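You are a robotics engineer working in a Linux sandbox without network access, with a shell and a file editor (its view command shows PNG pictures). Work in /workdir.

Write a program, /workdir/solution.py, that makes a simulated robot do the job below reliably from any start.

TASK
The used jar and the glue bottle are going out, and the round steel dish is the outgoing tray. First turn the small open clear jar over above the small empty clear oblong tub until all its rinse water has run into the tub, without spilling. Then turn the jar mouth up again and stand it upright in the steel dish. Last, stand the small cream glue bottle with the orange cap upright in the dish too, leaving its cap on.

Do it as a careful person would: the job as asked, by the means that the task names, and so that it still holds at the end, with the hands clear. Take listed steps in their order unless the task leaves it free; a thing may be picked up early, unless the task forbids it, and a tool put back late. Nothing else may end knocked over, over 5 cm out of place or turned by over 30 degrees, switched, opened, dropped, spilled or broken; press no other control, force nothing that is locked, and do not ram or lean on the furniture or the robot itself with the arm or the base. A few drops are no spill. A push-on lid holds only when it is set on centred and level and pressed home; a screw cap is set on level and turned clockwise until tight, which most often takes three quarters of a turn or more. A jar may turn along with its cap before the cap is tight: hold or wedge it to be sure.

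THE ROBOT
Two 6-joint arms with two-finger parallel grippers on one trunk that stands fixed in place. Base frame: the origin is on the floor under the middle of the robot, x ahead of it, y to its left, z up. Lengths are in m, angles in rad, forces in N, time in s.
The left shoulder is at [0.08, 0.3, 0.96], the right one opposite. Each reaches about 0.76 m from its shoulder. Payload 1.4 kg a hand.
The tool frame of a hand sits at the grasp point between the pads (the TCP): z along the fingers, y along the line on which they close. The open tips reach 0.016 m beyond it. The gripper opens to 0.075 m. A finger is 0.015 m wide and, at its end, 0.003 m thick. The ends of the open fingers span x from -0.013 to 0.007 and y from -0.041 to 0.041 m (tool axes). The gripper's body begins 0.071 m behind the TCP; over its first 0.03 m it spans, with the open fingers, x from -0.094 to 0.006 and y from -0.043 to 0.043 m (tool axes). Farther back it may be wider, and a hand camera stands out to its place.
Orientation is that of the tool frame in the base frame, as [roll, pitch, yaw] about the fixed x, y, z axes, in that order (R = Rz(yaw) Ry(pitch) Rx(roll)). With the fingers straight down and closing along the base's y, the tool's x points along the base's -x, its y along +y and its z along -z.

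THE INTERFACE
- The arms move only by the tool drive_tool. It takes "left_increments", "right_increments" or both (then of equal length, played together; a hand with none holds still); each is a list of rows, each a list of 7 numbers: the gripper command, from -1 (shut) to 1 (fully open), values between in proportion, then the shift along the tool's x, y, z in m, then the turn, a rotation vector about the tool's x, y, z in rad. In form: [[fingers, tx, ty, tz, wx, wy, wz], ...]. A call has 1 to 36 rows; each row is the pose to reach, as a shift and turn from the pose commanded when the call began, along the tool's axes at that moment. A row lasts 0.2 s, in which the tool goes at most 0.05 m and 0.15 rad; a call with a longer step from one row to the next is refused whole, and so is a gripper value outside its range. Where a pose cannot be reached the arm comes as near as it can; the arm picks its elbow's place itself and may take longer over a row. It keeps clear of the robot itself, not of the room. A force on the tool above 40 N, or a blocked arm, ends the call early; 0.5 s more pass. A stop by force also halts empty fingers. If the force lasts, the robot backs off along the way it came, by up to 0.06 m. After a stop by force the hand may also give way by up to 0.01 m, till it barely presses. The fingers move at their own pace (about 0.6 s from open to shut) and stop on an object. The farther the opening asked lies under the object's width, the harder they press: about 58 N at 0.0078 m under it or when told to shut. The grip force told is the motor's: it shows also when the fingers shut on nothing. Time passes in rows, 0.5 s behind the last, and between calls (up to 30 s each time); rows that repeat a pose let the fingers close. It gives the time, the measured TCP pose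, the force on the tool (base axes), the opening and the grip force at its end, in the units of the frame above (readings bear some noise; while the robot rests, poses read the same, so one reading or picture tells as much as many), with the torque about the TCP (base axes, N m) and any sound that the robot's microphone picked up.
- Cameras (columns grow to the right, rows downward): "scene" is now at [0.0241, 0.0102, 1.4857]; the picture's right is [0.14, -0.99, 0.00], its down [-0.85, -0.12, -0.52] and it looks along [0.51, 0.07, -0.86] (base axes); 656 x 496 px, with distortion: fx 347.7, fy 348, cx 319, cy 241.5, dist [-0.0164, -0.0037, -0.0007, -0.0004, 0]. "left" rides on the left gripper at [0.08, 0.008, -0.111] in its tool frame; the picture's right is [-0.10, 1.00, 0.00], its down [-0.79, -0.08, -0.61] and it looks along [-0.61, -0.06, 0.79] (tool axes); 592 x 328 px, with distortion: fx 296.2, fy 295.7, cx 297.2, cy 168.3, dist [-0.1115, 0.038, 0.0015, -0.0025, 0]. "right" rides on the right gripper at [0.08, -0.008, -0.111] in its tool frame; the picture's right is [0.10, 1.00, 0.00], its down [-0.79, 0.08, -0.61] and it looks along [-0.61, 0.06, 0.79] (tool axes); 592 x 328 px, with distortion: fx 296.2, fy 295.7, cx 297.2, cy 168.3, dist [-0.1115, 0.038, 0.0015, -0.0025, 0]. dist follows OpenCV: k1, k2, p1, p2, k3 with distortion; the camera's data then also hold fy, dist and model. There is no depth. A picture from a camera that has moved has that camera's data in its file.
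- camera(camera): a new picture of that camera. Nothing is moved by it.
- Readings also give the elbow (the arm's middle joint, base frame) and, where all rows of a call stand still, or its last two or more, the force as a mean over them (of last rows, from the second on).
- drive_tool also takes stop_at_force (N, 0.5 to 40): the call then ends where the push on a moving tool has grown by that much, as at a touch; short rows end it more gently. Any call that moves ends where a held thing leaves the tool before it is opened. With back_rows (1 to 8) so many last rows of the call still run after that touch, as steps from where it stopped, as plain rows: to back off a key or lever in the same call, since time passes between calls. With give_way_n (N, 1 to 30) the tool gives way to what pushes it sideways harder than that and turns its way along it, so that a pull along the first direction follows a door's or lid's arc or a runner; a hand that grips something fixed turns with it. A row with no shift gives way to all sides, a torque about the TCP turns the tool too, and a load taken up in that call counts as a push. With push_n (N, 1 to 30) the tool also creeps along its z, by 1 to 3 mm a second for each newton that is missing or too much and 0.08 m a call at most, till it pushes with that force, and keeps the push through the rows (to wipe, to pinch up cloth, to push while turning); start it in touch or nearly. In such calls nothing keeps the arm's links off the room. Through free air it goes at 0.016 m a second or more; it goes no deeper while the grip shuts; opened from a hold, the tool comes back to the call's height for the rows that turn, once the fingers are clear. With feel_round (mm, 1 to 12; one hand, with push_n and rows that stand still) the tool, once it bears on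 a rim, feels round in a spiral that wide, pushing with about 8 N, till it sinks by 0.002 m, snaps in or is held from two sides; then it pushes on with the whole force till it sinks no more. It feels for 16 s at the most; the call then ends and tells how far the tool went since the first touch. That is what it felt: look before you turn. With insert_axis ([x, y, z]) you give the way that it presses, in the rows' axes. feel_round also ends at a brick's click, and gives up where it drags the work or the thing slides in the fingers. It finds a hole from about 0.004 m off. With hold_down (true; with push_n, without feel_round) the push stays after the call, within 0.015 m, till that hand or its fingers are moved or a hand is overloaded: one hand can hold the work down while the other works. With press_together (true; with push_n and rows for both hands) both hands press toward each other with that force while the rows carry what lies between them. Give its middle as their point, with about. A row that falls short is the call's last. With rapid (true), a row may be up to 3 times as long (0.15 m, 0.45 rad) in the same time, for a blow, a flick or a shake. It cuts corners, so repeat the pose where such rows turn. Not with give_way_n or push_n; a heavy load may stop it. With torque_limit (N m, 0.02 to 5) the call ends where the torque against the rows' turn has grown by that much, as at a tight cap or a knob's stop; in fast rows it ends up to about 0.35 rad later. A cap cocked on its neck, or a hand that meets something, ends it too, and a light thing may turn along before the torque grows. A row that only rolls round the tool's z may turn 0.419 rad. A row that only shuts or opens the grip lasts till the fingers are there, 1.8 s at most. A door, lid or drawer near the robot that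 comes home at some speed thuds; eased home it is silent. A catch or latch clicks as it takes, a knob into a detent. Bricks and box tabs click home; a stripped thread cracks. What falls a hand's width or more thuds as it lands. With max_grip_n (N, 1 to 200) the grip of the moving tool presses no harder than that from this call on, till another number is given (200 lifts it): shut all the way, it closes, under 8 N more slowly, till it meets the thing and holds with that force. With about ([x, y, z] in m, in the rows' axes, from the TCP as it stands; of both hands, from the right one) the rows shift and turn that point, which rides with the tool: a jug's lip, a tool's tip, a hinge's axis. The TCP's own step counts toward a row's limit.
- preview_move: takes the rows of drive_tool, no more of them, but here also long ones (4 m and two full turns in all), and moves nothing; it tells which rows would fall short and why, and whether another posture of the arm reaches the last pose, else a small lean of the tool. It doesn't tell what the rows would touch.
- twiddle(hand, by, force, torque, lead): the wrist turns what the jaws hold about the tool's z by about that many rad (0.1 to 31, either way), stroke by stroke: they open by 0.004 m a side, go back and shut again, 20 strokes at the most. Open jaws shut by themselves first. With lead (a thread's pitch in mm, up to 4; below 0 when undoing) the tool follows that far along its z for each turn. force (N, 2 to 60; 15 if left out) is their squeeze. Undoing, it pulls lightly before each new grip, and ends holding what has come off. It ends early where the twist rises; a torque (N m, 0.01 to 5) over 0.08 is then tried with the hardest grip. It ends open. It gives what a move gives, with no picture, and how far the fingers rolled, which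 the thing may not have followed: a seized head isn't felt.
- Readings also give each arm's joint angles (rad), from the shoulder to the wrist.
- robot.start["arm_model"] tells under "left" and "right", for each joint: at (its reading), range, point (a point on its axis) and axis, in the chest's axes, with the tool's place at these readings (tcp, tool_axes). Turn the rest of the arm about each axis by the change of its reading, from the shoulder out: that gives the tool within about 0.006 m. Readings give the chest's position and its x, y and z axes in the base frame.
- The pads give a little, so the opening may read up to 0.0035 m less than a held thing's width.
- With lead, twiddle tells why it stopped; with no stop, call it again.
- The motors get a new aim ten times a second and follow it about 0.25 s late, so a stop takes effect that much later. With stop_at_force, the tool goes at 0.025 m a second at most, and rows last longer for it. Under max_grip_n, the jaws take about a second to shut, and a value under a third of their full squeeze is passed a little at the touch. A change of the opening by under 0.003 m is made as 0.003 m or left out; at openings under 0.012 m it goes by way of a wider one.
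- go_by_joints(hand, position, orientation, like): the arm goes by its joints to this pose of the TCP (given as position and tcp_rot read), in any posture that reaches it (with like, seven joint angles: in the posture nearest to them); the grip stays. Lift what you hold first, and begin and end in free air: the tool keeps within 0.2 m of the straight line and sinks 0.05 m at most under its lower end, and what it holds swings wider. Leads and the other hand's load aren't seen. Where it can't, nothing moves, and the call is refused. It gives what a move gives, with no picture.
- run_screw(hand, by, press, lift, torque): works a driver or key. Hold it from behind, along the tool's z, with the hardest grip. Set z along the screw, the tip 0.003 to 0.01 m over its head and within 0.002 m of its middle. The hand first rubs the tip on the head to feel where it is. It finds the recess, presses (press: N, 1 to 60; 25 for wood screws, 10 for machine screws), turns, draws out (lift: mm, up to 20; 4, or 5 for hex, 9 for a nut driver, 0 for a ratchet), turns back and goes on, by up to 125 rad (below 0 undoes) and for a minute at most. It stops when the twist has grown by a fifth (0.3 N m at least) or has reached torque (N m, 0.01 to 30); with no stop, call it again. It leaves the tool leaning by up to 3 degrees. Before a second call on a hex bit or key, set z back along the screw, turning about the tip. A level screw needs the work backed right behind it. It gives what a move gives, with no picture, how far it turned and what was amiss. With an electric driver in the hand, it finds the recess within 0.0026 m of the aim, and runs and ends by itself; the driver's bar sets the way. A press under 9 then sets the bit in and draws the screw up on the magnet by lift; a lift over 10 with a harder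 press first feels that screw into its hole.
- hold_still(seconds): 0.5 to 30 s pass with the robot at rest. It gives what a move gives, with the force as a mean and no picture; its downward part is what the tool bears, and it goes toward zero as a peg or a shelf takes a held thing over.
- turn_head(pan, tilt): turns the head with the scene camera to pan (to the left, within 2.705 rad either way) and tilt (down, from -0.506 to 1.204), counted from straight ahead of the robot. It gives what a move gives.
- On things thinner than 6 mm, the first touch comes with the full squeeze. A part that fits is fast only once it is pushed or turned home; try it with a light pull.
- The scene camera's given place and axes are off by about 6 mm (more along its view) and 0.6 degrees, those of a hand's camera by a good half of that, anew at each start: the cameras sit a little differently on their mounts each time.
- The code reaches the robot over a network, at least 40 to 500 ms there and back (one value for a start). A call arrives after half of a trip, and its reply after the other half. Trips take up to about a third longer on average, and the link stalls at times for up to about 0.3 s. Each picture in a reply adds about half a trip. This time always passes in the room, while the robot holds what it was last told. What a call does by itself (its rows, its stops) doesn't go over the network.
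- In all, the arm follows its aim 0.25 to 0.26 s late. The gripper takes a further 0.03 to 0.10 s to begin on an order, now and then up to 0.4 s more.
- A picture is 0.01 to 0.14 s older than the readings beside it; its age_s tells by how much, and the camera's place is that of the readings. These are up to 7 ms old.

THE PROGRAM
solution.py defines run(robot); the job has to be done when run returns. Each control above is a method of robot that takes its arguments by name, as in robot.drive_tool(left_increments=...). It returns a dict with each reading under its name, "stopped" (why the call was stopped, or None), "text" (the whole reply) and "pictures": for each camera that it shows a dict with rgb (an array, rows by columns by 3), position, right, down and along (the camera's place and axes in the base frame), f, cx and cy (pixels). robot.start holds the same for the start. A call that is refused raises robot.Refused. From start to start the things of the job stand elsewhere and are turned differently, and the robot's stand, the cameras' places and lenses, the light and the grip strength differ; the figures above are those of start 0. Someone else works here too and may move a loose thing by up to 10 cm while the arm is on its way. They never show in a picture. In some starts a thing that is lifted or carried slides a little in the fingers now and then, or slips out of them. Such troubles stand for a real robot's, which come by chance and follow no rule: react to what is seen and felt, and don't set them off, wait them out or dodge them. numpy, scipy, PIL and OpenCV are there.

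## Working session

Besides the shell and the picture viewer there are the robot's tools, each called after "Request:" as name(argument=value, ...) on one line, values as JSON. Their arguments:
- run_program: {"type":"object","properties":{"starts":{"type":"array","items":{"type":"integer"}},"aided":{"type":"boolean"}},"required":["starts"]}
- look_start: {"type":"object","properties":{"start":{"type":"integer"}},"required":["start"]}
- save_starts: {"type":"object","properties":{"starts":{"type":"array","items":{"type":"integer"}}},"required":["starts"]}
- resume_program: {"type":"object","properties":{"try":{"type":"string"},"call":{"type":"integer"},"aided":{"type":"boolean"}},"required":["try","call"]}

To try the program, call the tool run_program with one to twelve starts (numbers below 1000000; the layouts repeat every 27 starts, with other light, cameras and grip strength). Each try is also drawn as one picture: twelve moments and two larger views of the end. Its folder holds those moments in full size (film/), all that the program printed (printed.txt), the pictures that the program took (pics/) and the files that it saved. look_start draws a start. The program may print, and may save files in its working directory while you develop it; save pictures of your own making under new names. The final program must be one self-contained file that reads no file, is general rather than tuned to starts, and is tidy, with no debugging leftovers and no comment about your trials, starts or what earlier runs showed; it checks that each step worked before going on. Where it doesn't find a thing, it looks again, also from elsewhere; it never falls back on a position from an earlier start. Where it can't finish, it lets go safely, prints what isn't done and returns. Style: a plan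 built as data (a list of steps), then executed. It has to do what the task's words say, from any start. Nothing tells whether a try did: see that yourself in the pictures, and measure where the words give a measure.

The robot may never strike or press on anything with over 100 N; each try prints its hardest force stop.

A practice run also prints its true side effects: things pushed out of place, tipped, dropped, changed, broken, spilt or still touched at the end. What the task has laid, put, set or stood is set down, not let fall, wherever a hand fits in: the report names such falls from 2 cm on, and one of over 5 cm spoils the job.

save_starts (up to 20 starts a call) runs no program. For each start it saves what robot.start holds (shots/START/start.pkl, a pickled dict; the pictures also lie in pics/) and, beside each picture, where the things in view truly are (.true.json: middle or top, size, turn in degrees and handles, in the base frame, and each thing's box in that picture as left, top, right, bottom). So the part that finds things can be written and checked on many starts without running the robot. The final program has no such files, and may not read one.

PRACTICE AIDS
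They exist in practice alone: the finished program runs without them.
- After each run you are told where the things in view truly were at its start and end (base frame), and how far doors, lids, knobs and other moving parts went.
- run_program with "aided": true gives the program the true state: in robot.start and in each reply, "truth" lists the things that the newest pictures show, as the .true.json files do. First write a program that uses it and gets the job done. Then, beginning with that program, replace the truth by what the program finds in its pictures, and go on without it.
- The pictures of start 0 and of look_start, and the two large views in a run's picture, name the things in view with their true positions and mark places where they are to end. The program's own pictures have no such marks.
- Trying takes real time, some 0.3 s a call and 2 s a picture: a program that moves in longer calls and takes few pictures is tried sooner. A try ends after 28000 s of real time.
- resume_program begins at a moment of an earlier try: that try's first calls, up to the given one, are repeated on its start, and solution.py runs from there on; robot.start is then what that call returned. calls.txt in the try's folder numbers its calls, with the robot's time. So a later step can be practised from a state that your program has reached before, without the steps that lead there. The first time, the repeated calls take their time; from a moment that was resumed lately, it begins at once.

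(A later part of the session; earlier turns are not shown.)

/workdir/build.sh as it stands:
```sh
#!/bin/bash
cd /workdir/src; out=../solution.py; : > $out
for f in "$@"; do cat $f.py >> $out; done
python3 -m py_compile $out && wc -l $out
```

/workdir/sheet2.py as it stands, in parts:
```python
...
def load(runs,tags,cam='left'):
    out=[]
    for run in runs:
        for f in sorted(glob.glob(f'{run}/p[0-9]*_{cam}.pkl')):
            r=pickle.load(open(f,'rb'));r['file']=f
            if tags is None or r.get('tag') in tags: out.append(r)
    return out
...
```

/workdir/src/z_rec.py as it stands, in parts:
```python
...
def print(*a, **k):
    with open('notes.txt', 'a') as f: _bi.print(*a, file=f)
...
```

View /workdir/v1005.png

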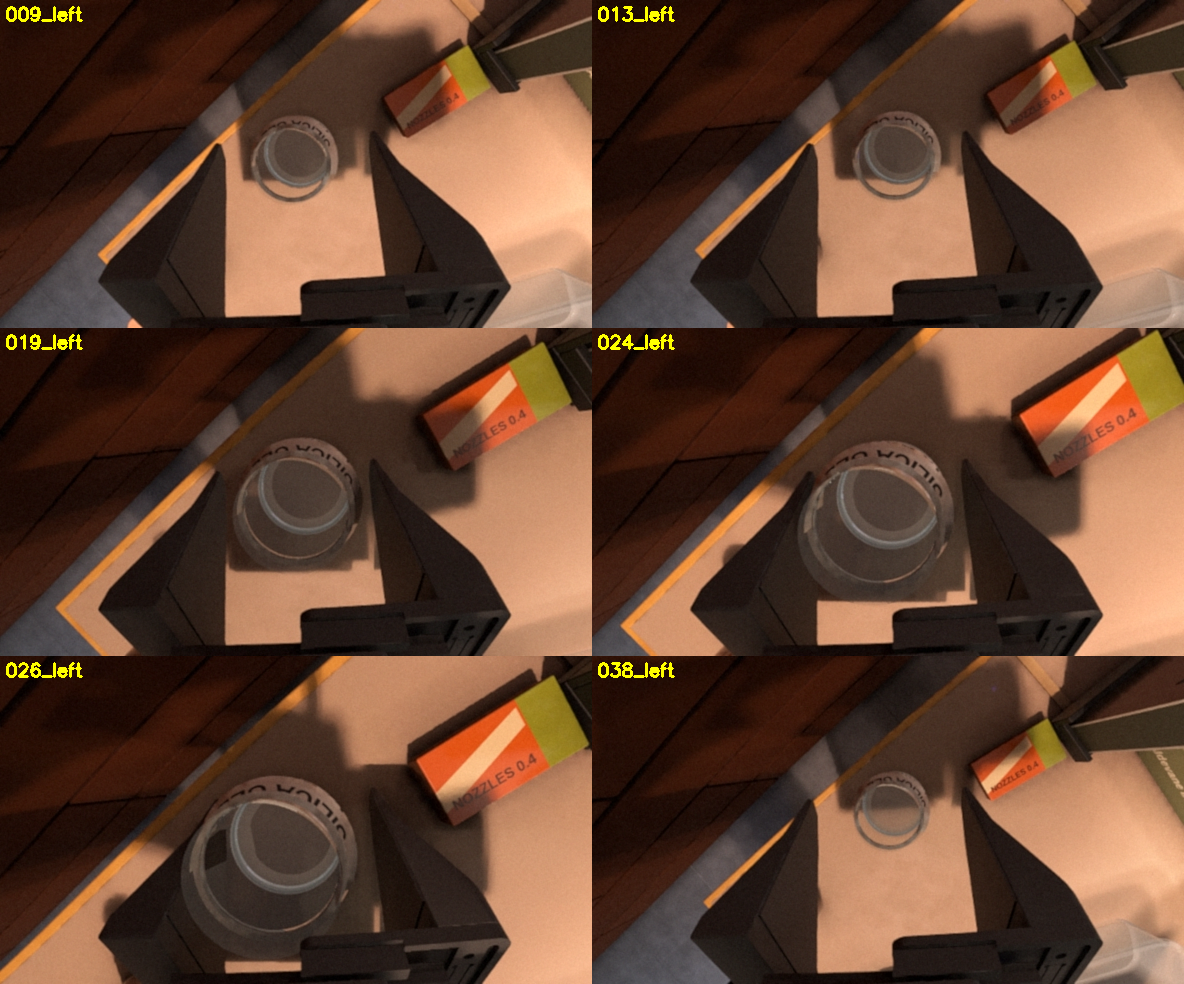

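```bash
cd /workdir && cat src/z_rec.py && cat src/c_eyes.py && cat sm.py
```

```text
import pickle as _pk, builtins as _bi, time as _tm
def print(*a, **k):
    with open('notes.txt', 'a') as f: _bi.print(*a, file=f)
_NAMES = {'silica gel jar': 'jar', 'small glue bottle': 'bottle', 'dry box': 'tub', 'nut dish': 'dish'}
class Rec:
    """practice recorder"""
    def __init__(self, robot):
        self.r, self.start, self.Refused, self.n, self.last, self.seen, self.calls = robot, robot.start, robot.Refused, 0, robot.start, {}, 0
        self.log, self.stack, self.job, self.pend = [], [], None, None
        self.note(robot.start)
    def note(self, rep):
        for t in rep.get('truth', []):
            if t['name'] in _NAMES:
                n = _NAMES[t['name']]
                c = np.array(t.get('centre', t.get('top'))); o = self.seen.get(n)
                held = self.job and self.job.load and self.job.load.name == n
                if o is not None and np.linalg.norm(c - o) > 0.0025 and not held: print('   * moved', n, o, '->', c, 'tilt', t.get('tilt'), 'call', self.calls)
                self.seen[n] = c
    def __getattr__(self, name):
        f = getattr(self.r, name)
        def call(**k):
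            rep = f(**k); self.calls += 1
            self.note(rep)
            if 'left_position' in rep:
                self.last = rep
                self.log.append((self.calls, name, k, {a: b for a, b in rep.items() if a != 'pictures'}))
                if rep.get('stopped'): print('   * stopped', self.calls, rep['stopped'])
                for line in rep['text'].split('\n'):
                    if 'sound' in line or 'heard' in line: print('   * ', self.calls, line[:200])
            if name == 'camera':
                self.n += 1; j = self.job
                state = dict(places=dict(j.places), seats=dict(j.seats), load=j.load and (j.load.name, j.load.foot, j.load.axis, None, j.load.wet), aim=j.hand.aim, offsets=j.arm.offsets.copy(), shift=j.eyes.head_shift.copy(), emptied=j.emptied)
                _pk.dump({'pictures': rep['pictures'], 'truth': rep.get('truth'), 'tag': '/'.join(self.stack), 'call': self.calls, 'state': state,
                          'read': {a: b for a, b in self.last.items() if a not in ('pictures', 'truth', 'arm_model')}}, open(f"p{self.n:03d}_{k['camera']}.pkl", 'wb'))
            return rep
        return call
_REC = None
def _mm(v): return np.round(np.asarray(v) * 1000).astype(int)
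def _wrap(cls, name, after=None, tag=True):
    f = getattr(cls, name)
    def g(self, *a, **k):
        if tag: _REC.stack.append(name + (':' + a[0] if a and isinstance(a[0], str) else ''))
        try: out = f(self, *a, **k)
        finally:
            if tag: _REC.stack.pop()
        if after: after(self, out, *a, **k)
        return out
    setattr(cls, name, g)
_scores = []
_locate = Shape.locate
def _loc(self, *a, **k):
    least, self.least = self.least, -9
    try: s = _locate(self, *a, **k)
    finally: self.least = least
    _scores.append(s.score)
    return s if s.score >= least else None
Shape.locate = _loc
def _measured(self, out, name, place, *a):
    tr = _REC.seen.get(name); cal = isinstance(place, dict)
    if cal: place = place[name]
    print(f"  {_REC.calls:3d} p{_REC.n:03d} {'/'.join(_REC.stack):44s} {name} sc {_scores[-1]:.2f}", 'NONE' if out is None else
          f"d {_mm((out - place)[:3])} rel {_mm(out[:3] - self.hand.p)}" + (f" true-app {_mm(tr[:2] - out[:2])}" if tr is not None else ''), 'lag', _mm(self.hand.lag()),
          f"off {np.degrees(self.hand.arm.offsets[3:]).round(1)} sh {_mm(self.head_shift[:2])}" if cal else '')
def _loaded(self, out, load):
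    print(f"  {_REC.calls:3d} p{_REC.n:03d}    load sc {_scores[-1]:.2f} grip {_mm(-load.foot @ load.axes())} pitch {180 - math.degrees(math.asin(-load.axis[2])):.0f} side {math.degrees(load.axis[1]):.0f} wet {load.wet} {getattr(self, '_w', 0):.2f} w {self.hand.width}")
_match = Shape.match
def _m(self, view, poses, pixels):
    out = _match(self, view, poses, pixels)
    if self is WATER: _REC.job.eyes._w = out[0][0]
    return out
Shape.match = _m
_survey = Eyes.survey
def _sv(self, view, places, names):
    _scores.clear(); _survey(self, view, places, names)
    print(f"  {_REC.calls:3d} p{_REC.n:03d} survey", np.round(_scores, 2), {n: (_mm(places[n][:2] - _REC.seen[n][:2]).tolist() if n in _REC.seen else _mm(places[n][:2]).tolist()) if n in places else None for n in names})
Eyes.survey = _sv
_wrap(Eyes, 'measure', _measured, False); _wrap(Eyes, 'calibrate', _measured, False); _wrap(Eyes, 'check_load', _loaded, False)
for _n in ('take', 'pour', 'stand', 'confirm', 'sight', 'watch', 'come_down', 'recover', 'find'): _wrap(Job, _n)
_wrap(Job, 'grasp_axes', lambda s, o, n: print('  grasp', n, round(math.degrees(math.atan2(-o[2, 2], -o[2, 0]))), 'az', round(math.degrees(math.atan2(-o[0, 1], o[1, 1])))))
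_grip = Hand.grip
def _g(self, opening, *a):
    if _REC.stack and _REC.stack[-1] == 'set_down': print('  release at', _mm(self.p[2] - _REC.z), 'lag', _mm(self.lag()))
    _grip(self, opening, *a)
Hand.grip = _g
_sd = Job.set_down
def _s(self, z): _REC.z = z; _sd(self, z)
Job.set_down = _s; _wrap(Job, 'set_down')
_init = Job.__init__
def _i(self, robot): _init(self, robot); _REC.job = self
Job.__init__ = _i
PLAN = [(w, getattr(Job, f.__name__), *a) for w, f, *a in PLAN]
_run = run
def run(robot):
    global _REC
    np.set_printoptions(precision=4, suppress=True, linewidth=200)
    _REC = Rec(robot); t0 = _tm.process_time()
    try: _run(_REC)
    finally:
        print('cpu', round(_tm.process_time() - t0), 'calls', _REC.calls, 'seats', {k: _mm(v[:2]).tolist() for k, v in _REC.job.seats.items()}, 'true', {k: _mm(_REC.seen[k][:2] - _REC.seen['dish'][:2]).tolist() for k in ('jar', 'bottle') if k in _REC.seen and 'dish' in _REC.seen})
        _pk.dump((_REC.log, {a: b for a, b in robot.start.items() if a != 'pictures'}), open('log.pkl', 'wb'))
# ---------------------------------------------------------------------------- looking

class Places(dict):
    """For each thing that has been found, the middle of its foot and its yaw."""

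    def __missing__(self, name):
        raise Trouble(f"the {name} is not to be seen")

    def lose(self, name):
        """Forget a place that has proved wrong, and end the step."""
        del self[name]
        raise Trouble(f"the {name} is no longer where it was")


class Eyes:
    """Finds the things on the table, and measures them with the hand camera."""

    def __init__(self, robot, hand):
        self.robot, self.hand = robot, hand
        self.mount = View(robot.start["pictures"]["left"]).within(hand.p, hand.R)
        fingers = OPEN_FINGERS.locate(self.mount, np.zeros(6), (0.008,) * 3 + (0,) * 3, (0.002,) * 3 + (0,) * 3)
        self.lens = self.mount.p - (fingers.foot if fingers else 0)    # where the fingers show the camera to sit
        self.picture = self.mount   # the latest one of the hand camera, in tool axes
        self.head_shift = np.zeros(3)   # of the head camera from its given place
        self.clues = []     # what the calibration goes by
        self.shapes = dict(CLOSE_UP)

    def from_hand(self, p, R):
        return self.picture.placed(p + R @ self.picture.p, R @ self.picture.R)

    def look(self, load):
        """Take a hand picture, see how the load sits in it, and blank out the fingers and the load."""
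        view = View(self.robot.camera(camera="left")["pictures"]["left"])
        R = view.R @ self.mount.R.T
        self.hand.reading = view.p - R @ self.mount.p, R
        self.picture = view.placed(self.lens, self.mount.R)
        self.picture.hide(RACK, 0.002)
        if load:
            self.check_load(load)
        for side in (-1, 1):
            outline = np.vstack([FINGER_BACK, FINGER_FACE, FINGER_ENDS])
            self.picture.hide(finger(outline, side, self.hand.width), 0.002)
        if load and load.name == "jar":
            ring = load.foot + hoop(RING_HEIGHT, 0.0255, count=16)[0] @ load.axes().T
            for piece in zip(ring, np.roll(ring, 1, 0)):
                self.picture.hide(piece, 0.004)
        elif load:
            self.picture.hide(load.foot + np.outer((0.008, 0.105), load.axis), BOTTLE_RADIUS + 0.003)

    def check_load(self, load):
        """Follow a slide along the thing's axis and, of the jar, a swing between the pads.
        In an upright jar the water line, while there is one, shows where the foot lies as well."""
        view, swing = self.picture.within(load.foot, load.axes()), rad(1) * (load.name == "jar")
        spread, step = np.array([(0, 0, 0.036, 0, 0, 8 * swing), (0, 0.0006, 0.004, 0, rad(0.4), swing)])
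        found = None
        if load.wet and (self.hand.R @ load.axis)[2] > 0.98:
            across = np.eye(6)[0]
            found = CLOSE_UP["jar"].locate(view, np.zeros(6), spread + 0.009 * across, step + 0.0015 * across)
            load.wet = bool(found) and WATER.match(view, found.pose[None], 1.5)[0][0] > WATER.least
            found = load.wet and found
        found = found or IN_HAND[load.name].locate(view, np.zeros(6), spread, step)
        if found:
            foot, axis = np.array([found.foot, found.R[:, 2]]) * (1, 0, 1) @ load.axes().T
            load.foot, load.axis = load.foot + foot, unit(axis)

    def share_seen(self, name, place, points, R):
        """What share of a thing the hand camera would see from each of these tool points."""
        poses = np.tile(np.r_[place, 0, 0], (len(points), 1))
        poses[:, :3] -= points
        return self.shapes[name].match(self.from_hand(np.zeros(3), R), poses, 3)[1]

    def locate(self, name, place, reach, lean):
        """A sighting, in the latest hand picture, of a thing within reach of this place; or None."""
        shape, view = self.shapes[name], self.from_hand(self.hand.p, self.hand.R)
        pace = 4.5 * np.linalg.norm(place[:3] + UP * shape.pivot - view.p) / view.focal[0]
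        spin = rad(3) * (name == "tub")
        return shape.locate(view, np.r_[place, 0, 0], (reach, reach, min(reach, 0.024), 2 * spin, lean, lean),
                            (pace, pace, min(3 * pace, reach / 2), spin, rad(1.5), rad(1.5)))

    def measure(self, name, place, reach=0.012):
        """The place of a thing near the given one, as the latest hand picture has it, or None."""
        found = self.locate(name, place, reach, rad(1))
        return found and found.pose[:4]

    def calibrate(self, name, places):
        """Like measure, but farther round. The thing stands upright at the place that the head gave
        for it; that tells the wrist's offsets and the head camera's shift, and so corrects all places."""
        found = self.locate(name, places[name], 0.05, rad(3 if self.clues else 7.5))
        if found is None:
            return None
        hand, arm, shape = self.hand, copy.deepcopy(self.hand.arm), self.shapes[name]
        pivot = UP * shape.pivot
        in_tool = np.array([found.pose[:3] + pivot - hand.p, found.R[:, 2]]) @ hand.R
        clue = (*hand.reading, in_tool.T, places[name][:3] + pivot - self.head_shift, shape.doubt)
        read_p, read_R, seen, by_head, doubts = map(np.array, zip(*self.clues, clue))

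        def errors(guess):
            arm.offsets[3:] = guess[:3]
            p, R = arm.true_pose(read_p, read_R)
            spot, up = np.moveaxis(R @ seen, -1, 0)
            return p + spot - by_head - np.r_[guess[3:], 0], up[:, :2]

        def misfit(guess):
            apart, lean = errors(guess)
            return np.r_[(apart / (0.004, 0.004, 0.006)).ravel(), (lean / doubts[:, None]).ravel(),
                         guess[:3] / rad(2.7), guess[3:] / 0.013]

        best = least_squares(misfit, np.zeros(5), loss="soft_l1", x_scale=0.02).x
        if np.linalg.norm(errors(best)[0][-1, :2]) > 0.02 or np.linalg.norm(best[3:]) > 0.04:
            places.lose(name)   # farther off than the cameras can err: it has been moved
        self.clues.append(clue)
        for other, place in places.items():
            places[other] = place + np.r_[best[3:] - self.head_shift[:2], 0, 0]
        hand.arm.offsets[3:], self.head_shift[:2] = best[:3], best[3:]
        return np.r_[hand.p + hand.R @ in_tool[0] - pivot, found.pose[3]]

    def from_head(self, load):
        """A head picture with the arm blanked out."""
        view = View(self.robot.camera(camera="scene")["pictures"]["scene"])
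        view.p += self.head_shift
        arm, hand = self.hand.arm, self.hand
        q = arm.posture(hand.p, hand.R)
        joints = [arm.base + UP * 0.06, *arm.chain(q), hand.p - 0.11 * hand.R[:, 2]]
        for link in zip(joints, joints[1:]):
            view.hide(link, 0.055)
        for centre, radius in zip(*arm.balls(q, hand.balls(load))):
            view.hide([centre], radius + 0.015)
        return view

    def survey(self, view, places, names):
        """Bring the places of these things up to date. One whose place is hidden keeps it;
        one that has left its place is sought on the whole table, and forgotten if it is not found."""
        if "table" not in places:
            corner = TABLE_CORNER.locate(view, np.r_[0.31, 0.25, TABLE_Z, 0, 0, 0], (0.15, 0.15, 0, 0, 0, 0),
                                         (0.006, 0.006, 0, 0, 0, 0), 2.5)
            if corner is None:
                return
            places["table"] = np.r_[corner.foot + (0.004, -0.003, 0), 0]
        corner = places["table"][:3]
        view.balance(corner)
        view.hide(corner + [(0.34, -0.095, 0.01), (0.39, -0.095, 0.01)], 0.025)    # the orange nozzle pack
        for name, shape in FROM_AFAR.items():
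            if name in names:
                step = np.array((0.009, 0.009, 0, rad(11), 0, 0) if name == "tub" else (0.005, 0.005, 0, 0, 0, 0))
                found = None
                if name in places:
                    pose = np.r_[places[name], 0, 0]
                    if shape.match(view, pose[None], 2.5)[1][0] < 0.75:
                        continue
                    found = shape.locate(view, pose, step, step, 2.5)
                    del places[name]
                found = found or shape.locate(view, np.r_[corner + (0.22, -0.19, 0), 0, 0, 0],
                                              (0.22, 0.19, 0, rad(85) * (name == "tub"), 0, 0), step, 2.5)
                if found:
                    places[name] = found.pose[:4]
            if name in places and name != "tub":
                radius, height = {"dish": (0.066, 0.02), "jar": (0.028, 0.065), "bottle": (0.018, 0.1)}[name]
                view.hide(places[name][:3] + np.outer((0.015, height), UP), radius)


"""short summary of recorded runs"""
import sys,glob,re,numpy as np
for run in sum([sorted(glob.glob('runs/'+g)) for g in sys.argv[1].split(',')],[]):
    L=open(run+'/notes.txt').read().split('\n');sc={};grips=[]
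    for l in L:
        m=re.search(r'p\d+ (\S+) +(\w+) sc ([-\d.]+)',l)
        if m: sc.setdefault(('c-' if 'confirm' in m[1] and m[2]!='dish' else '')+m[2],[]).append(float(m[3]))
        m=re.search(r'load sc ([-\d.]+) grip \[ *(-?\d+) +(-?\d+) +(-?\d+)\] pitch (\d+).* w ([\d.]+)',l)
        if m: k='L'+('j' if float(m[6])>.045 else 'b');sc.setdefault(k,[]).append(float(m[1]));grips.append(int(m[4]))
    print('==',run[5:],' '.join(f'{k} {min(v):.2f}' for k,v in sc.items()),'|',' '.join(l.split('grasp ')[1] for l in L if l.startswith('  grasp ')),'| grips',*grips)
    for l in L:
        if re.search(r'\*|Trouble|NONE|Not done|cpu',l): print('   ',l.strip()[:150])
```

```bash
cd /workdir && cp -r src src_v19 && ./build.sh a_head b_arm c_see c_shapes d_hand c_eyes e_plan f_job z_rec && wc -l solution.py
```

```text
1415 ../solution.py
1415 solution.py
```

Request:
run_program(starts=[1005], aided=true)

```text
start 1005: the program ran to its end; ended at 188 s after 100 calls; force stops 0; side effects: none; picture: runs/034_start1005/film.png
truly, at the start (base frame, m): silica gel jar middle [0.557, 0.164, 0.784], turned 131.0 degrees; dry box middle [0.605, -0.095, 0.77], turned -19.0 degrees; nut dish top [0.397, -0.058, 0.754], turned -162.0 degrees; small glue bottle middle [0.413, 0.142, 0.795], turned 104.0 degrees; grey note card middle [0.433, -0.287, 0.841], its own corners [[0.368, -0.265, 0.746], [0.492, -0.254, 0.744], [0.498, -0.303, 0.938], [0.374, -0.314, 0.939]], 28% lying open; duct tape roll middle [0.45, -0.328, 0.824], turned 0.0 degrees; glue bottle cap middle [0.413, 0.142, 0.842], turned 104.0 degrees; parts leaflet middle [0.493, -0.253, 0.849], its own corners [[0.361, -0.235, 0.744], [0.561, -0.343, 0.744], [0.564, -0.344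, 0.954], [0.361, -0.225, 0.954]], 5% lying open; bubble mailer middle [0.493, -0.208, 0.894], its own corners [[0.394, -0.215, 0.744], [0.592, -0.215, 0.744], [0.592, -0.215, 1.044], [0.394, -0.215, 1.044]], 3% lying open; clear tool box middle [0.498, -0.282, 0.805], turned -90.0 degrees; near blue lid flap middle [0.502, -0.413, 0.841], turned to 222.0 degrees (shut 0.0, open 222.0); rear blue lid flap middle [0.494, -0.175, 0.83], turned to 258.0 degrees (shut 0.0, open 258.0); white gauge strip middle [0.468, -0.447, 0.741], its own corners [[0.432, -0.475, 0.74], [0.513, -0.439, 0.74], [0.504, -0.419, 0.74], [0.423, -0.455, 0.74]], 100% lying open; steel parts dish middle [0.397, -0.058, 0.761], turned -162.0 degrees; nozzle pack middle [0.678, 0.128, 0.749], turned -8.0 degrees; big laptop s key middle [0.504, -0.6, 0.76], slid to -0.0 (shut 0.0, open 0.002)
truly, at the end (base frame, m): silica gel jar middle [0.388, -0.074, 0.798], turned -52.0 degrees; dry box middle [0.605, -0.095, 0.77], turned -19.0 degrees; nut dish top [0.397, -0.058, 0.754], turned -162.0 degrees; small glue bottle middle [0.413, -0.027, 0.809], turned -75.0 degrees; grey note card middle [0.433, -0.287, 0.841], its own corners [[0.368, -0.265, 0.746], [0.492, -0.254, 0.744], [0.498, -0.303, 0.938], [0.374, -0.314, 0.939]], 28% lying open; duct tape roll middle [0.45, -0.328, 0.824], turned 0.0 degrees; parts leaflet middle [0.493, -0.253, 0.849], its own corners [[0.361, -0.235, 0.744], [0.561, -0.343, 0.744], [0.564, -0.344, 0.954], [0.361, -0.225, 0.954]], 5% lying open; bubble mailer middle [0.493, -0.208, 0.894], its own corners [[0.394, -0.215, 0.744], [0.592, -0.215, 0.744], [0.592, -0.215, 1.044], [0.394, -0.215, 1.044]], 3% lying open; clear tool box middle [0.498, -0.282, 0.805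], turned -90.0 degrees; near blue lid flap middle [0.502, -0.413, 0.841], turned to 222.0 degrees (shut 0.0, open 222.0); rear blue lid flap middle [0.494, -0.175, 0.83], turned to 258.0 degrees (shut 0.0, open 258.0); white gauge strip middle [0.468, -0.447, 0.741], its own corners [[0.432, -0.475, 0.74], [0.513, -0.439, 0.74], [0.504, -0.419, 0.74], [0.423, -0.455, 0.74]], 100% lying open; steel parts dish middle [0.397, -0.058, 0.761], turned -162.0 degrees; glue bottle cap middle [0.413, -0.027, 0.856], turned -75.0 degrees; big laptop s key middle [0.504, -0.6, 0.76], slid to -0.0 (shut 0.0, open 0.002); nozzle pack middle [0.678, 0.128, 0.749], turned -8.0 degrees
truly, parts that move: near blue lid flap turns from 0 (shut) to 222 (open) degrees: 222 at the start, 222 to 222 on the way, 222 at the end; rear blue lid flap turns from 0 (shut) to 258 (open) degrees: 258 at the start, 258 to 258 on the way, 258 at the end; big laptop s key slides from 0 (shut) to 2 (open) mm: -0 at the start, -0 to -0 on the way, -0 at the end; small printer arm slides from 6 (shut) to -130 (open) mm: -0 at the start, -0 to -0 on the way, -0 at the end; small printer head slides from -90 (shut) to 20 (open) mm: 0 at the start, 0 to 0 on the way, 0 at the end; big laptop space key slides from 0 (shut) to 2 (open) mm: -0 at the start, -0 to -0 on the way, -0 at the end
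```

```bash
cd /workdir && cp final_v19.py solution.py && head -30 runs/034_start1005/notes.txt; python3 - <<'E'
import pickle, numpy as np
from scipy.spatial.transform import Rotation as Ro
log,start=pickle.load(open('runs/034_start1005/log.pkl','rb'))
np.set_printoptions(precision=4,suppress=True,linewidth=200)
for n,name,k,r in log[:22]:
    rows=k.get('left_increments')
    print(n,name,len(rows) if rows else '',np.round(rows[-1],4) if rows else '',r['left_position'],np.degrees(r['left_tcp_rot']).round(1),r['left_ft_force'])
E
diff <(head -25 runs/033_start1005/calls.txt) <(head -25 runs/034_start1005/calls.txt)
```

```text
    2 p001 survey [0.84 0.52 0.47 0.51 0.48] {'dish': [-8, -8], 'jar': [-7, -12], 'bottle': [-7, -12], 'tub': [-9, -11]}
  grasp jar 120 az -125
    5 p002 survey [0.53 0.45 0.48] {'dish': [-9, -8], 'jar': [-7, -12], 'bottle': [-8, -13], 'tub': [-9, -11]}
    6 p003 take:jar/sight:jar                           jar sc 0.32 d [ 1  1 12] rel [  12    9 -155] true-app [-6  2] lag [ 0  0 -1] off [-0.8 -0.2  0.1] sh [12  9]
    9 p004 take:jar/come_down:jar                       jar sc 0.32 d [ 1  4 12] rel [  -1    2 -122] true-app [-7 -2] lag [ 2  2 -5] 
   12 p005 take:jar/come_down:jar                       jar sc 0.30 d [-1 -1 -7] rel [ -3  -4 -83] true-app [-5 -1] lag [ 0  3 -4] 
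   16 p006 take:jar/come_down:jar                       jar sc 0.22 d [ -8  -5 -14] rel [ -9  -8 -46] true-app [3 4] lag [ 0 -1 -4] 
   19 p007 take:jar/come_down:jar                       jar sc 0.24 d [0 0 2] rel [  1  -2 -29] true-app [3 4] lag [-1 -1 -2] 
   * moved jar [0.557 0.164 0.784] -> [0.555 0.166 0.784] tilt 0 call 20
   22 p008    load sc 0.41 grip [ 0  0 25] pitch 123 side 0 wet False 0.13 w 0.0614
   24 p009 survey [0.52 0.53] {'dish': [3, 1], 'bottle': [4, -3], 'tub': [2, -2]}
   25 p010    load sc 0.41 grip [-1  0 26] pitch 123 side 0 wet False 0.13 w 0.0614
   25 p010 pour/sight:tub                               tub sc 0.32 d [ 0 -3  6] rel [  31  -41 -144] true-app [-3  7] lag [ 3 -5 18] off [-0.3 -0.3  0.6] sh [12  7]
   27 p011 survey [0.53] {'dish': [3, -1], 'bottle': [4, -5], 'tub': [2, -4]}
   28 p012    load sc 0.40 grip [-1  0 26] pitch 123 side 0 wet False 0.13 w 0.0614
   28 p012 pour                                         tub sc 0.28 d [-8 -2  8] rel [ -47  -32 -144] true-app [5 9] lag [ 2 -3 -1] 
   36 p013    load sc 0.41 grip [ 0  0 25] pitch 123 side 0 wet False 0.13 w 0.0611
   38 p014 survey [0.43 0.5 ] {'dish': [3, -1], 'bottle': [4, -5], 'tub': [2, -4]}
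   39 p015    load sc 0.43 grip [ 0  0 31] pitch 124 side 0 wet False 0.13 w 0.0608
   39 p015 stand:jar/sight:dish                         dish sc 0.53 d [-1 -1  3] rel [ -20  -44 -165] true-app [-2  3] lag [ 0 -1  0] off [-0.5 -0.4  0.2] sh [12  6]
   42 p016    load sc 0.45 grip [ 0  0 34] pitch 124 side 0 wet False 0.13 w 0.0608
   45 p017    load sc 0.46 grip [ 0  0 40] pitch 125 side 0 wet False 0.13 w 0.0608
   45 p017 stand:jar/come_down:dish                     dish sc 0.33 d [-2 -3  0] rel [   9   16 -100] true-app [0 6] lag [ 0 -1 -2] 
   47 p018    load sc 0.45 grip [ 0  0 40] pitch 125 side 0 wet False 0.13 w 0.0608
   47 p018 stand:jar/come_down:dish                     dish sc 0.33 d [ 0 -2 -3] rel [  7  17 -75] true-app [1 8] lag [-3  0 -5] 
   49 p019    load sc 0.45 grip [ 0  0 40] pitch 125 side 0 wet False 0.13 w 0.0608
   49 p019 stand:jar/come_down:dish                     dish sc 0.33 d [-2  0  1] rel [  9  16 -65] true-app [3 8] lag [-3 -2 -2] 
  release at 6 lag [-2 -1 -2]
   57 p020 survey [0.38] {'dish': [3, 3], 'bottle': [4, -6], 'tub': [2, -5]}
   58 p021 stand:jar/confirm                            dish sc 0.53 d [-2  0  4] rel [  -3  -59 -161] true-app [0 3] lag [0 1 5] off [-0.6 -0.5  0.1] sh [11  6]
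1 turn_head   [0.3979, 0.3029, 0.8852] [179.7   0.2 180. ] [-0.2, 0.4, -0.3]
3 drive_tool 2 [1. 0. 0. 0. 0. 0. 0.] [0.3979, 0.3029, 0.8852] [179.7   0.2 180. ] [-0.4, 0.4, -1.1]
4 drive_tool 21 [ 1.     -0.1542 -0.148  -0.019  -0.5613  0.2921  2.1242] [0.5532, 0.1555, 0.9065] [179.  -29.6  55.7] [6.6, -4.0, 1.0]
7 drive_tool 5 [1.     0.004  0.0047 0.0262 0.0215 0.0021 0.0184] [0.5631, 0.164, 0.8879] [-178.8  -29.6   54.3] [-6.7, 3.2, 0.2]
8 drive_tool 3 [ 1.      0.0008  0.0009  0.0044 -0.0024  0.0019 -0.0008] [0.5659, 0.1653, 0.8854] [-179.   -29.6   54.3] [-4.9, 2.8, 0.0]
10 drive_tool 6 [ 1.     -0.0181 -0.0005  0.0395 -0.0002  0.0018  0.0001] [0.5696, 0.1687, 0.8437] [-179.4  -29.7   54.5] [-0.7, 0.6, 1.6]
11 drive_tool 3 [ 1.     -0.0022 -0.0029  0.0012  0.0061  0.0008  0.0019] [0.5664, 0.1703, 0.8388] [-178.5  -30.    54. ] [-0.6, 0.4, 0.8]
13 drive_tool 7 [ 1.     -0.0262  0.0016  0.0412 -0.0061 -0.0048 -0.0048] [0.5665, 0.1695, 0.7936] [-179.3  -30.1   54.4] [-6.1, 4.5, 2.7]
14 drive_tool 3 [ 1.     -0.0035 -0.0006  0.0028  0.0051 -0.0062  0.0003] [0.5647, 0.1711, 0.7872] [-178.6  -30.    54.1] [-3.0, 1.3, 3.0]
15 drive_tool 3 [ 1.     -0.0005  0.0016 -0.003  -0.0044 -0.0043 -0.0041] [0.5646, 0.1689, 0.7881] [-178.6  -30.    54.3] [-4.8, 2.9, 1.5]
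17 drive_tool 4 [ 1.     -0.0131 -0.0026  0.0063 -0.0059 -0.0033 -0.0001] [0.559, 0.1637, 0.7775] [-179.2  -29.7   54.5] [5.9, -3.0, -1.0]
18 drive_tool 3 [ 1.     -0.0022 -0.0018  0.0008  0.0032  0.0011  0.0019] [0.5554, 0.1641, 0.7731] [-178.6  -29.6   54.1] [1.7, -0.2, -0.1]
20 drive_tool 2 [-1.  0.  0.  0.  0.  0.  0.] [0.555, 0.1638, 0.7729] [-178.6  -29.7   54. ] [2.7, -0.5, 0.7]
21 drive_tool 10 [-1.      0.0612 -0.0026 -0.1088  0.     -0.      0.    ] [0.5514, 0.1655, 0.8815] [-176.5  -29.4   52.9] [0.8, 0.8, -3.5]
23 drive_tool 33 [-1.     -0.1429  0.1507 -0.0978 -0.7937  0.8437  2.4875] [0.5752, -0.0612, 0.889] [-144.2   -8.5 -113.9] [-2.4, 0.9, -2.9]
26 drive_tool 6 [-1.     -0.0227 -0.0494  0.049   0.4552 -0.1094 -0.0158] [0.6474, -0.0733, 0.8972] [-117.4   -6.1 -109.2] [-1.2, 0.7, 0.9]
29 drive_tool 36 [-1.      0.0134 -0.0136  0.0111  0.2182  0.0377  0.7353] [0.6613, -0.0887, 0.9009] [-109.    31.8 -127.1] [-5.9, 5.4, 1.8]
30 drive_tool 36 [-1.     -0.0035 -0.0595 -0.0294  0.251  -0.1861  0.7145] [0.6348, -0.11, 0.9437] [ -91.    73.7 -123.1] [7.0, -4.7, -4.0]
31 drive_tool 36 [-1.     -0.0236 -0.0195 -0.0209  0.1194 -0.2881  0.2715] [0.609, -0.1114, 0.9936] [  1.7  71.1 -35. ] [0.6, -0.8, 1.2]
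32 drive_tool 2 [-1.  0.  0.  0.  0.  0.  0.] [0.609, -0.1114, 0.9934] [  1.7  71.1 -35. ] [0.9, -0.2, 1.9]
33 drive_tool 20 [-1.      0.0927  0.0518 -0.0197 -0.8639  0.3667 -1.6117] [0.648, -0.0735, 0.8792] [-118.    -5.6 -109.4] [0.3, 0.9, -1.6]
34 drive_tool 36 [-1.     -0.1891  0.0431 -0.1661  0.4913 -1.2796 -2.1764] [0.551, 0.1585, 0.9012] [-178.4  -28.7   53.7] [9.3, -6.4, 0.2]
1c1
< 1 1.3 s turn_head
---
> 1 1.4 s turn_head
3,25c3,25
< 3 4.8 s drive_tool
< 4 9.7 s drive_tool
< 5 9.8 s camera
< 6 10.7 s camera
< 7 13.0 s drive_tool
< 8 13.2 s camera
< 9 14.7 s drive_tool
< 10 16.2 s drive_tool
< 11 16.4 s camera
< 12 18.7 s drive_tool
< 13 20.2 s drive_tool
< 14 21.5 s drive_tool
< 15 22.8 s drive_tool
< 16 22.9 s camera
< 17 24.7 s drive_tool
< 18 26.0 s drive_tool
< 19 27.4 s drive_tool
< 20 27.6 s camera
< 21 29.8 s drive_tool
< 22 29.9 s camera
< 23 31.9 s drive_tool
< 24 33.0 s hold_still
< 25 35.7 s drive_tool
---
> 3 5.0 s drive_tool
> 4 10.0 s drive_tool
> 5 10.1 s camera
> 6 11.1 s camera
> 7 13.2 s drive_tool
> 8 14.5 s drive_tool
> 9 14.7 s camera
> 10 16.8 s drive_tool
> 11 18.2 s drive_tool
> 12 18.3 s camera
> 13 20.7 s drive_tool
> 14 22.0 s drive_tool
> 15 23.3 s drive_tool
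> 16 23.5 s camera
> 17 25.5 s drive_tool
> 18 26.8 s drive_tool
> 19 26.9 s camera
> 20 28.9 s drive_tool
> 21 31.6 s drive_tool
> 22 31.8 s camera
> 23 39.5 s drive_tool
> 24 39.7 s camera
> 25 40.4 s camera
```

```bash
cd /workdir && cat src/c_see.py src/c_shapes.py; ls *.py
```

```text
# ---------------------------------------------------------------------------- matching shapes

class View:
    """A picture as two cues, log brightness and log red over blue, with its camera."""

    def __init__(self, picture):
        self.p = np.array(picture["position"], float)
        self.R = Rotation.from_matrix(np.c_[picture["right"], picture["down"], picture["along"]]).as_matrix()
        self.focal = np.array([picture["f"], picture.get("fy", picture["f"])])
        self.centre = np.array([picture["cx"], picture["cy"]])
        self.dist = picture.get("dist", np.zeros(5))
        rgb = cv2.GaussianBlur(picture["rgb"].astype(np.float32), (0, 0), 0.8) + 6
        self.cues = np.dstack([np.log(rgb.mean(2)), np.log(rgb[..., 0] / rgb[..., 2])])

    def placed(self, p, R):
        """The same picture with its camera at p, with axes R."""
        other = copy.copy(self)
        other.p, other.R = p, R
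        return other

    def within(self, p, R):
        """The same view, told in the axes R at p."""
        return self.placed(R.T @ (self.p - p), R.T @ self.R)

    def project(self, points):
        """Pixel columns and rows of points."""
        local = ((points - self.p) @ self.R).astype(np.float32)
        depth = np.maximum(local[..., 2], 1e-3)
        x, y = local[..., 0] / depth, local[..., 1] / depth
        k1, k2, p1, p2, k3 = map(float, self.dist)
        square = np.minimum(x * x + y * y, 2.5)
        bulge = 1 + square * (k1 + square * (k2 + square * k3))
        bent = [x * bulge + 2 * p1 * x * y + p2 * (square + 2 * x * x),
                y * bulge + 2 * p2 * x * y + p1 * (square + 2 * y * y)]
        return (np.stack(bent, -1) * self.focal + self.centre).astype(np.float32)

    def sample(self, points):
        """Cues at points (poses by points by 3); not a number where they are out of sight."""
        return cv2.remap(self.cues, self.project(points), None, cv2.INTER_LINEAR, borderValue=(math.nan, math.nan))

    def hide(self, centres, radii):
        """Blank out the hull of some balls."""
        around = heading(np.linspace(0, 2 * math.pi, 12, endpoint=False)) @ self.R.T
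        rims = self.project(np.asarray(centres)[:, None] + np.reshape(radii, (-1, 1, 1)) * around)
        hull = cv2.convexHull(np.clip(rims, -3000, 3000).reshape(-1, 2).round().astype(np.int32))
        cv2.fillConvexPoly(self.cues, hull, (math.nan, math.nan))

    def balance(self, corner):
        """Count the cues from the colour of the table top that begins at this corner."""
        x, y = np.meshgrid(np.linspace(0.02, 0.4, 20), np.linspace(-0.36, -0.02, 20))
        self.cues -= np.nanmedian(self.sample(corner[:3] + np.dstack([x, y, 0 * x])), (0, 1))


# Tests of an edge. Each takes a function that gives the cues some steps across the edge
# (outward) and along it, and rates every point of the edge from -1 to 1.

def soft(x):
    return x / (1 + np.abs(x))


def change(a, b):
    return soft(np.linalg.norm((a - b) / np.float32([0.15, 0.12]), axis=-1))


def contrast(at):
    return change(at(-1), at(1))


def sharp(at):
    return contrast(at) - change(at(0, -1), at(0, 1))


def cooler(at):
    return soft((at(1) - at(-1))[..., 1] / 0.06)


def warmer(at):
    return -cooler(at)


def lighter(at):
    return soft((at(-1) - at(1))[..., 0] / 0.15)


def stripe(cue, floor=-1.0):
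    """The test for a thin line that stands out to both sides by this much brightness and warmth."""
    def test(at):
        middle, scale = at(0), np.float32(cue) / np.dot(cue, cue)
        return soft(np.maximum(np.minimum((middle - at(-1.3)) @ scale, (middle - at(1.3)) @ scale), floor))
    return test


def patch(colour, tolerance):
    """The test for the rim of a patch with this brightness and warmth, counted from the table's."""
    def likeness(cues):
        return 1 / (1 + (((cues - np.float32(colour)) / np.float32(tolerance)) ** 2).sum(-1))
    return lambda at: likeness(at(-1)) - likeness(at(1))


def hoop(height, half, corner=None, count=32):
    """Points round a level circle or rounded rectangle, and their outward normals."""
    half = np.broadcast_to(half, 2)
    corner = half[0] if corner is None else corner
    normals = heading(np.linspace(0, 2 * math.pi, 720) + 1e-4)
    points = normals * corner + np.sign(normals) * np.r_[half - corner, 0] + UP * height
    along = np.r_[0, np.cumsum(np.linalg.norm(np.diff(points, axis=0), axis=1))]
    at = (np.arange(count) + 0.5) / count * along[-1]
    points, normals = ([np.interp(at, along, column) for column in part.T] for part in (points, normals))
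    return np.transpose(points), unit(np.transpose(normals))


def line(start, end, normal, count=20):
    return np.linspace(start, end, count), np.tile(normal, (count, 1))


@dataclass
class Edge:
    """A line by which a thing shows, and the test for it. With a lower hoop as well, it is the
    outline of the wall between the two; ends tells how much its top, sides and foot count."""
    test: callable
    upper: tuple
    lower: tuple = None
    ends: tuple = (1, 1, 1)
    weight: float = 1.0

    def seen_from(self, eyes):
        """Points, outward normals and weights, for eyes given in the thing's axes."""
        points, normals = self.upper
        if self.lower is None:
            return points, normals, np.full((len(eyes), len(points)), self.weight / len(points))
        lower, (top, sides, foot) = self.lower[0], self.ends
        facing = np.cross(np.cross(UP, normals), points - lower)
        front = eyes @ facing.T > (facing * points).sum(1)
        parts = [(np.where(front[..., None], lower, points), np.where(front[..., None], self.lower[1], normals),
                  np.where(front, foot, top))]
        turning = front.astype(int) - np.roll(front, 1, 1)
        steps = np.linspace(0.1, 0.9, 5)[:, None]
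        for k in (turning.argmax(1), turning.argmin(1)):
            side = lower[k, None] + steps * (points - lower)[k, None]
            parts.append((side, np.broadcast_to(normals[k, None], side.shape),
                          np.repeat(front.any(1)[:, None] * sides, len(steps), 1)))
        points, normals, weights = map(np.hstack, zip(*parts))
        return points, normals, self.weight * weights / np.maximum(weights.sum(1, keepdims=True), 1e-6)


@dataclass
class Sighting:
    """Where a shape matches a picture best: its foot and axes, the same as a pose, and how well."""
    foot: np.ndarray
    R: np.ndarray
    pose: np.ndarray
    score: float


@dataclass
class Shape:
    """The edges of a thing. A pose of it is the place of its foot, its yaw, and its lean
    about x and y; it leans about the point at the height of its plainest edge."""
    edges: list
    least: float            # the lowest score at which it counts as found
    pivot: float = 0.0
    enough: float = 0.25    # with this share of it in sight, the hidden rest is partly excused
    doubt: float = rad(3)   # of the lean that a sighting gives

    def frames(self, poses):
        """Feet and axes for poses."""
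        R = turn(0, poses[..., 4]) @ turn(1, poses[..., 5]) @ turn(2, poses[..., 3])
        return poses[..., :3] + self.pivot * (UP - R[..., 2]), R

    def match(self, view, poses, pixels):
        """For each pose, how well the picture shows the edges there, and what share of them is in sight."""
        feet, R = self.frames(poses)
        eyes, back = ((view.p - feet)[:, None] @ R)[:, 0], np.swapaxes(R, 1, 2)
        total = seen = 0
        for edge in self.edges:
            points, normals, weights = edge.seen_from(eyes)
            points, normals = feet[:, None] + points @ back, normals @ back
            step = pixels / view.focal[0] * ((points - view.p) @ view.R[:, 2:])
            outward, onward = step * normals, step * np.cross(R[:, None, :, 2], normals)
            values = edge.test(lambda across, along=0: view.sample(points + across * outward + along * onward))
            total, seen = total + np.nansum(values * weights, 1), seen + (np.isfinite(values) * weights).sum(1)
        whole = sum(edge.weight for edge in self.edges)
        return total / whole / np.sqrt(np.maximum(seen / whole, self.enough)), seen / whole

    def locate(self, view, guess, spread, step, pixels=3.0):
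        """Try poses in steps over guess +- spread, first the place and yaw, then the lean at the
        best spots, and refine those by sampling. Gives the best sighting, or None if it is too faint."""
        rng, step = np.random.default_rng(0), np.asarray(step, float)
        leaning = (np.arange(6) > 3) & (spread[0] > 0)
        spots, leans = guess + lattice(spread * ~leaning, step), lattice(spread * leaning, step)
        scale = np.add(spread, 1.5 * step) + 1e-9

        def rate(poses, width):
            strain = (((poses - guess) / scale) ** 2)[:, [2, 4, 5]].sum(1)
            return self.match(view, poses, width)[0] - 0.02 * strain

        scores = np.concatenate([rate(part, pixels) for part in np.array_split(spots, len(spots) // 2000 + 1)])
        found = []
        for _ in range(4):
            pose, scatter = spots[scores.argmax()], np.diag(step)
            scores[(np.abs(spots - pose) <= 1.5 * step).all(1)] -= 1
            pose = pose + leans[rate(pose + leans, pixels).argmax()]
            for width in np.maximum(pixels * 0.85 ** np.arange(10), 1.3):
                poses = pose + rng.normal(size=(200, len(scatter))) @ scatter
                best = poses[np.argsort(-rate(poses, width))[:24]]
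                scatter = np.vstack([(best - pose) * 0.21, np.diag(step) * 0.04])
                pose = best.mean(0)
            found.append((rate(pose[None], 1.5)[0], pose))
        score, pose = max(found, key=lambda pair: pair[0])
        return Sighting(*self.frames(pose), pose, score) if score >= self.least else None


# ---------------------------------------------------------------------------- how the things look

TUB_RIM = hoop(TUB_HEIGHT - 0.002, TUB_HALF, TUB_CORNER, count=48)
TUB_FOOT = hoop(0.002, (0.069, 0.034), 0.012, count=48)
DISH_RIM = hoop(DISH_HEIGHT, DISH_RADIUS, count=48)
DISH_FLOOR = hoop(DISH_FLOOR_Z - TABLE_Z, DISH_FLOOR_RADIUS, count=48)
CAP_TOP, CAP_FOOT, CAP_BAND = (hoop(height, CAP_RADIUS) for height in (BOTTLE_HEIGHT, 0.091, 0.088))
BOTTLE_WALL = hoop(0.08, BOTTLE_RADIUS), hoop(0.002, BOTTLE_RADIUS)
BOTTLE_OUTLINE = Edge(sharp, *BOTTLE_WALL, ends=(0, 2, 1))
RING = [Edge(sharp, hoop(RING_HEIGHT, radius)) for radius in (NECK_RADIUS, RING_RADIUS)]
WATER_LINE = Edge(stripe((0, -0.06), floor=0), hoop(0.006, 0.0295))   # bluish, gone once the jar is empty

TABLE_CORNER = Shape([Edge(cooler, line((0.02, -0.007, 0), (0.5, -0.007, 0), (0, 1, 0))),
                      Edge(lighter, line((0.02, 0, 0), (0.5, 0, 0), (0, 1, 0))),
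                      Edge(cooler, line((0.007, -0.02, 0), (0.007, -0.4, 0), (-1, 0, 0)), weight=2)], least=0.55)
FROM_AFAR = {
    "dish": Shape([Edge(sharp, DISH_RIM), Edge(cooler, DISH_RIM), Edge(lighter, DISH_FLOOR),
                   Edge(patch((0, -0.38), (0.6, 0.12)), DISH_FLOOR)], least=0.28, enough=1),
    "jar": Shape([Edge(cooler, hoop(0.053, JAR_RADIUS), hoop(0.003, JAR_RADIUS), ends=(0, 1, 1)),
                  Edge(cooler, hoop(RING_HEIGHT, 0.028), hoop(0.06, 0.028), ends=(1, 0, 0), weight=0.5),
                  Edge(stripe((0.12, -0.03)), hoop(RING_HEIGHT, 0.0252), weight=1.5)], least=0.26, enough=1),
    "bottle": Shape([Edge(patch((0.21, 0.18), (0.18, 0.09)), CAP_TOP, weight=2),
                     Edge(lighter, CAP_TOP, weight=0.5),
                     Edge(warmer, CAP_TOP, CAP_FOOT, ends=(1, 0.5, 1), weight=0.5),
                     Edge(patch((0, -0.08), (0.3, 0.06)), *BOTTLE_WALL, ends=(0, 2, 0.5))], least=0.18, enough=1),
    "tub": Shape([Edge(cooler, TUB_RIM, TUB_FOOT),
                  Edge(patch((0.05, -0.2), (0.3, 0.09)), TUB_RIM, TUB_FOOT)], least=0.33, enough=1),
}
CLOSE_UP = {
    "jar": Shape([*RING, WATER_LINE], least=0.17, pivot=RING_HEIGHT, doubt=rad(0.8)),
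    "bottle": Shape([Edge(sharp, CAP_TOP), Edge(sharp, CAP_TOP, CAP_FOOT, ends=(1, 2, 0), weight=0.5),
                     Edge(warmer, CAP_TOP, CAP_BAND, ends=(0, 0, 1), weight=0.5), BOTTLE_OUTLINE],
                    least=0.26, pivot=BOTTLE_HEIGHT, doubt=rad(1.5)),
    "dish": Shape([Edge(sharp, DISH_RIM), Edge(cooler, DISH_RIM, weight=0.5), Edge(sharp, DISH_FLOOR)],
                  least=0.17, pivot=DISH_HEIGHT),
    "tub": Shape([Edge(cooler, TUB_RIM, TUB_FOOT), Edge(sharp, TUB_RIM), Edge(sharp, TUB_FOOT, weight=0.5)],
                 least=0.19, pivot=TUB_HEIGHT),
}
EMPTY_JAR = Shape(RING, least=0.22, pivot=RING_HEIGHT, doubt=rad(6))
WATER = Shape([WATER_LINE], least=0.17, pivot=RING_HEIGHT)
IN_HAND = {
    "jar": replace(EMPTY_JAR, pivot=0.005),
    "bottle": Shape([Edge(sharp, CAP_TOP), Edge(warmer, CAP_TOP, CAP_BAND, ends=(0.3, 0.3, 2)), BOTTLE_OUTLINE],
                    least=0.2, pivot=0.062),
}

# A finger's outline for the hand camera, in tool axes, with y counted from its inner face.
FINGER_BACK = np.array([(0.007, 0.003, 0.011), (0.006, 0.0068, -0.007), (0.006, 0.023, -0.047)])
FINGER_FACE = np.array([(-0.0084, 0, 0.0135), (-0.0375, 0, -0.030)])
FINGER_ENDS = np.array([(0.007, 0, 0.015), (0.006, 0.024, -0.07), (-0.06, 0, -0.06), (-0.06, 0.024, -0.07)])
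RACK = np.array([(0.007, y, z) for y in (-0.06, 0.06) for z in (-0.065, -0.1)])


def finger(points, side, opening):
    return (points + (0, opening / 2, 0)) * (1, side, 1)


OPEN_FINGERS = Shape([Edge(contrast, line(*finger(ends, side, MAX_OPENING), (0, side * way, 0), 12))
                      for ends, way in ((FINGER_BACK[:2], 1), (FINGER_BACK[1:], 1), (FINGER_FACE, -1))
                      for side in (-1, 1)], least=0.5, enough=1)


cam.py
crop.py
cues.py
cues2.py
dl.py
dm.py
drv.py
ds.py
dv.py
err.py
final_v19.py
grid.py
inhand.py
k1.py
kin.py
lay.py
lg.py
ls_run.py
mont.py
ov.py
pr.py
probe1.py
probe2.py
probe3.py
sd.py
sheet.py
sheet2.py
sm.py
solution.py
t1.py
t10.py
t11.py
t12.py
t13.py
t14.py
t15.py
t16.py
t17.py
t18.py
t19.py
t2.py
t20.py
t21.py
t22.py
t23.py
t24.py
t25.py
t26.py
t27.py
t28.py
t3.py
t30.py
t31.py
t32.py
t33.py
t34.py
t35.py
t36.py
t37.py
t38.py
t39.py
t4.py
t40.py
t41.py
t42.py
t43.py
t44.py
t45.py
t46.py
t47.py
t48.py
t49.py
t5.py
t50.py
t51.py
t52.py
t53.py
t6.py
t7.py
t8.py
t9.py
tab.py
tc.py
```

```bash
cd /workdir && export OMP_NUM_THREADS=1 OPENBLAS_NUM_THREADS=1 && python3 - <<'E'
import pickle, numpy as np, cv2
ims=[]
for n in range(3,9):
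    d=pickle.load(open(f'runs/034_start1005/p{n:03d}_left.pkl','rb'))
    im=d['pictures']['left']['rgb'][...,::-1]
    c=im[70:320,170:420]
    c=np.clip(c.astype(float)*1.8,0,255).astype(np.uint8)
    ims.append(cv2.resize(c,None,fx=1.7,fy=1.7,interpolation=cv2.INTER_CUBIC))
cv2.imwrite('v.png',np.vstack([np.hstack(ims[:3]),np.hstack(ims[3:])]))
E
sed -n 1,60p t53.py; ls runs | cut -c1-3 | uniq -c
```

```text
import sys;sys.argv=['x','inhand,v2,v5']
exec(open('t50.py').read().split('def one')[0])
H=IN_HAND['bottle'];sc=[];L=Shape.locate
def loc(self,*a,**k):
    s=L(self,*a,**k);sc.append(s and s.score);return s
Shape.locate=loc
def one(run):
    out=[]
    for f in sorted(glob.glob(run+'/p*_left.pkl'))[12:]:
        r,h,e,ld=replay(f)
        t=[t for t in r['truth'] if t['name']=='small glue bottle']
        if not ld or ld.name!='bottle' or not t: continue
        row=[]
        for k,ed in V.items():
            IN_HAND['bottle']=replace(H,edges=ed,least=-9);l=copy.deepcopy(ld);e.look(l)
            row+=[sc[-1],((h.p+h.R@(l.foot+.055*l.axis))[2]-t[0]['centre'][2])*1000]
        out.append((f[5:-9],row))
    return out
from multiprocessing import Pool
runs=[r for r in sorted(glob.glob('runs/01[679]_*')+glob.glob('runs/02[567]_*')) if glob.glob(r+'/log.pkl')]
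res=sum(Pool(2).map(one,runs),[]);A=np.array([r for _,r in res])
for i,k in enumerate(V):
    E=A[:,2*i+1];print(k,len(A),'low',np.sort(A[:,2*i])[:5].round(2),'med',np.median(A[:,2*i]).round(2),'err mean/sd',E.mean().round(1),E.std().round(1),[(res[j][0],round(E[j]),round(A[j,2*i],2)) for j in np.argsort(-np.abs(E))[:5]])
      1 003
      1 004
      1 005
      2 009
     10 010
      4 011
      1 012
      1 013
      6 014
      8 015
      4 016
     12 017
      3 018
     12 019
      1 020
      1 021
      1 022
      1 023
      1 024
     12 025
      8 026
      5 027
      3 032
      9 033
      1 034
```

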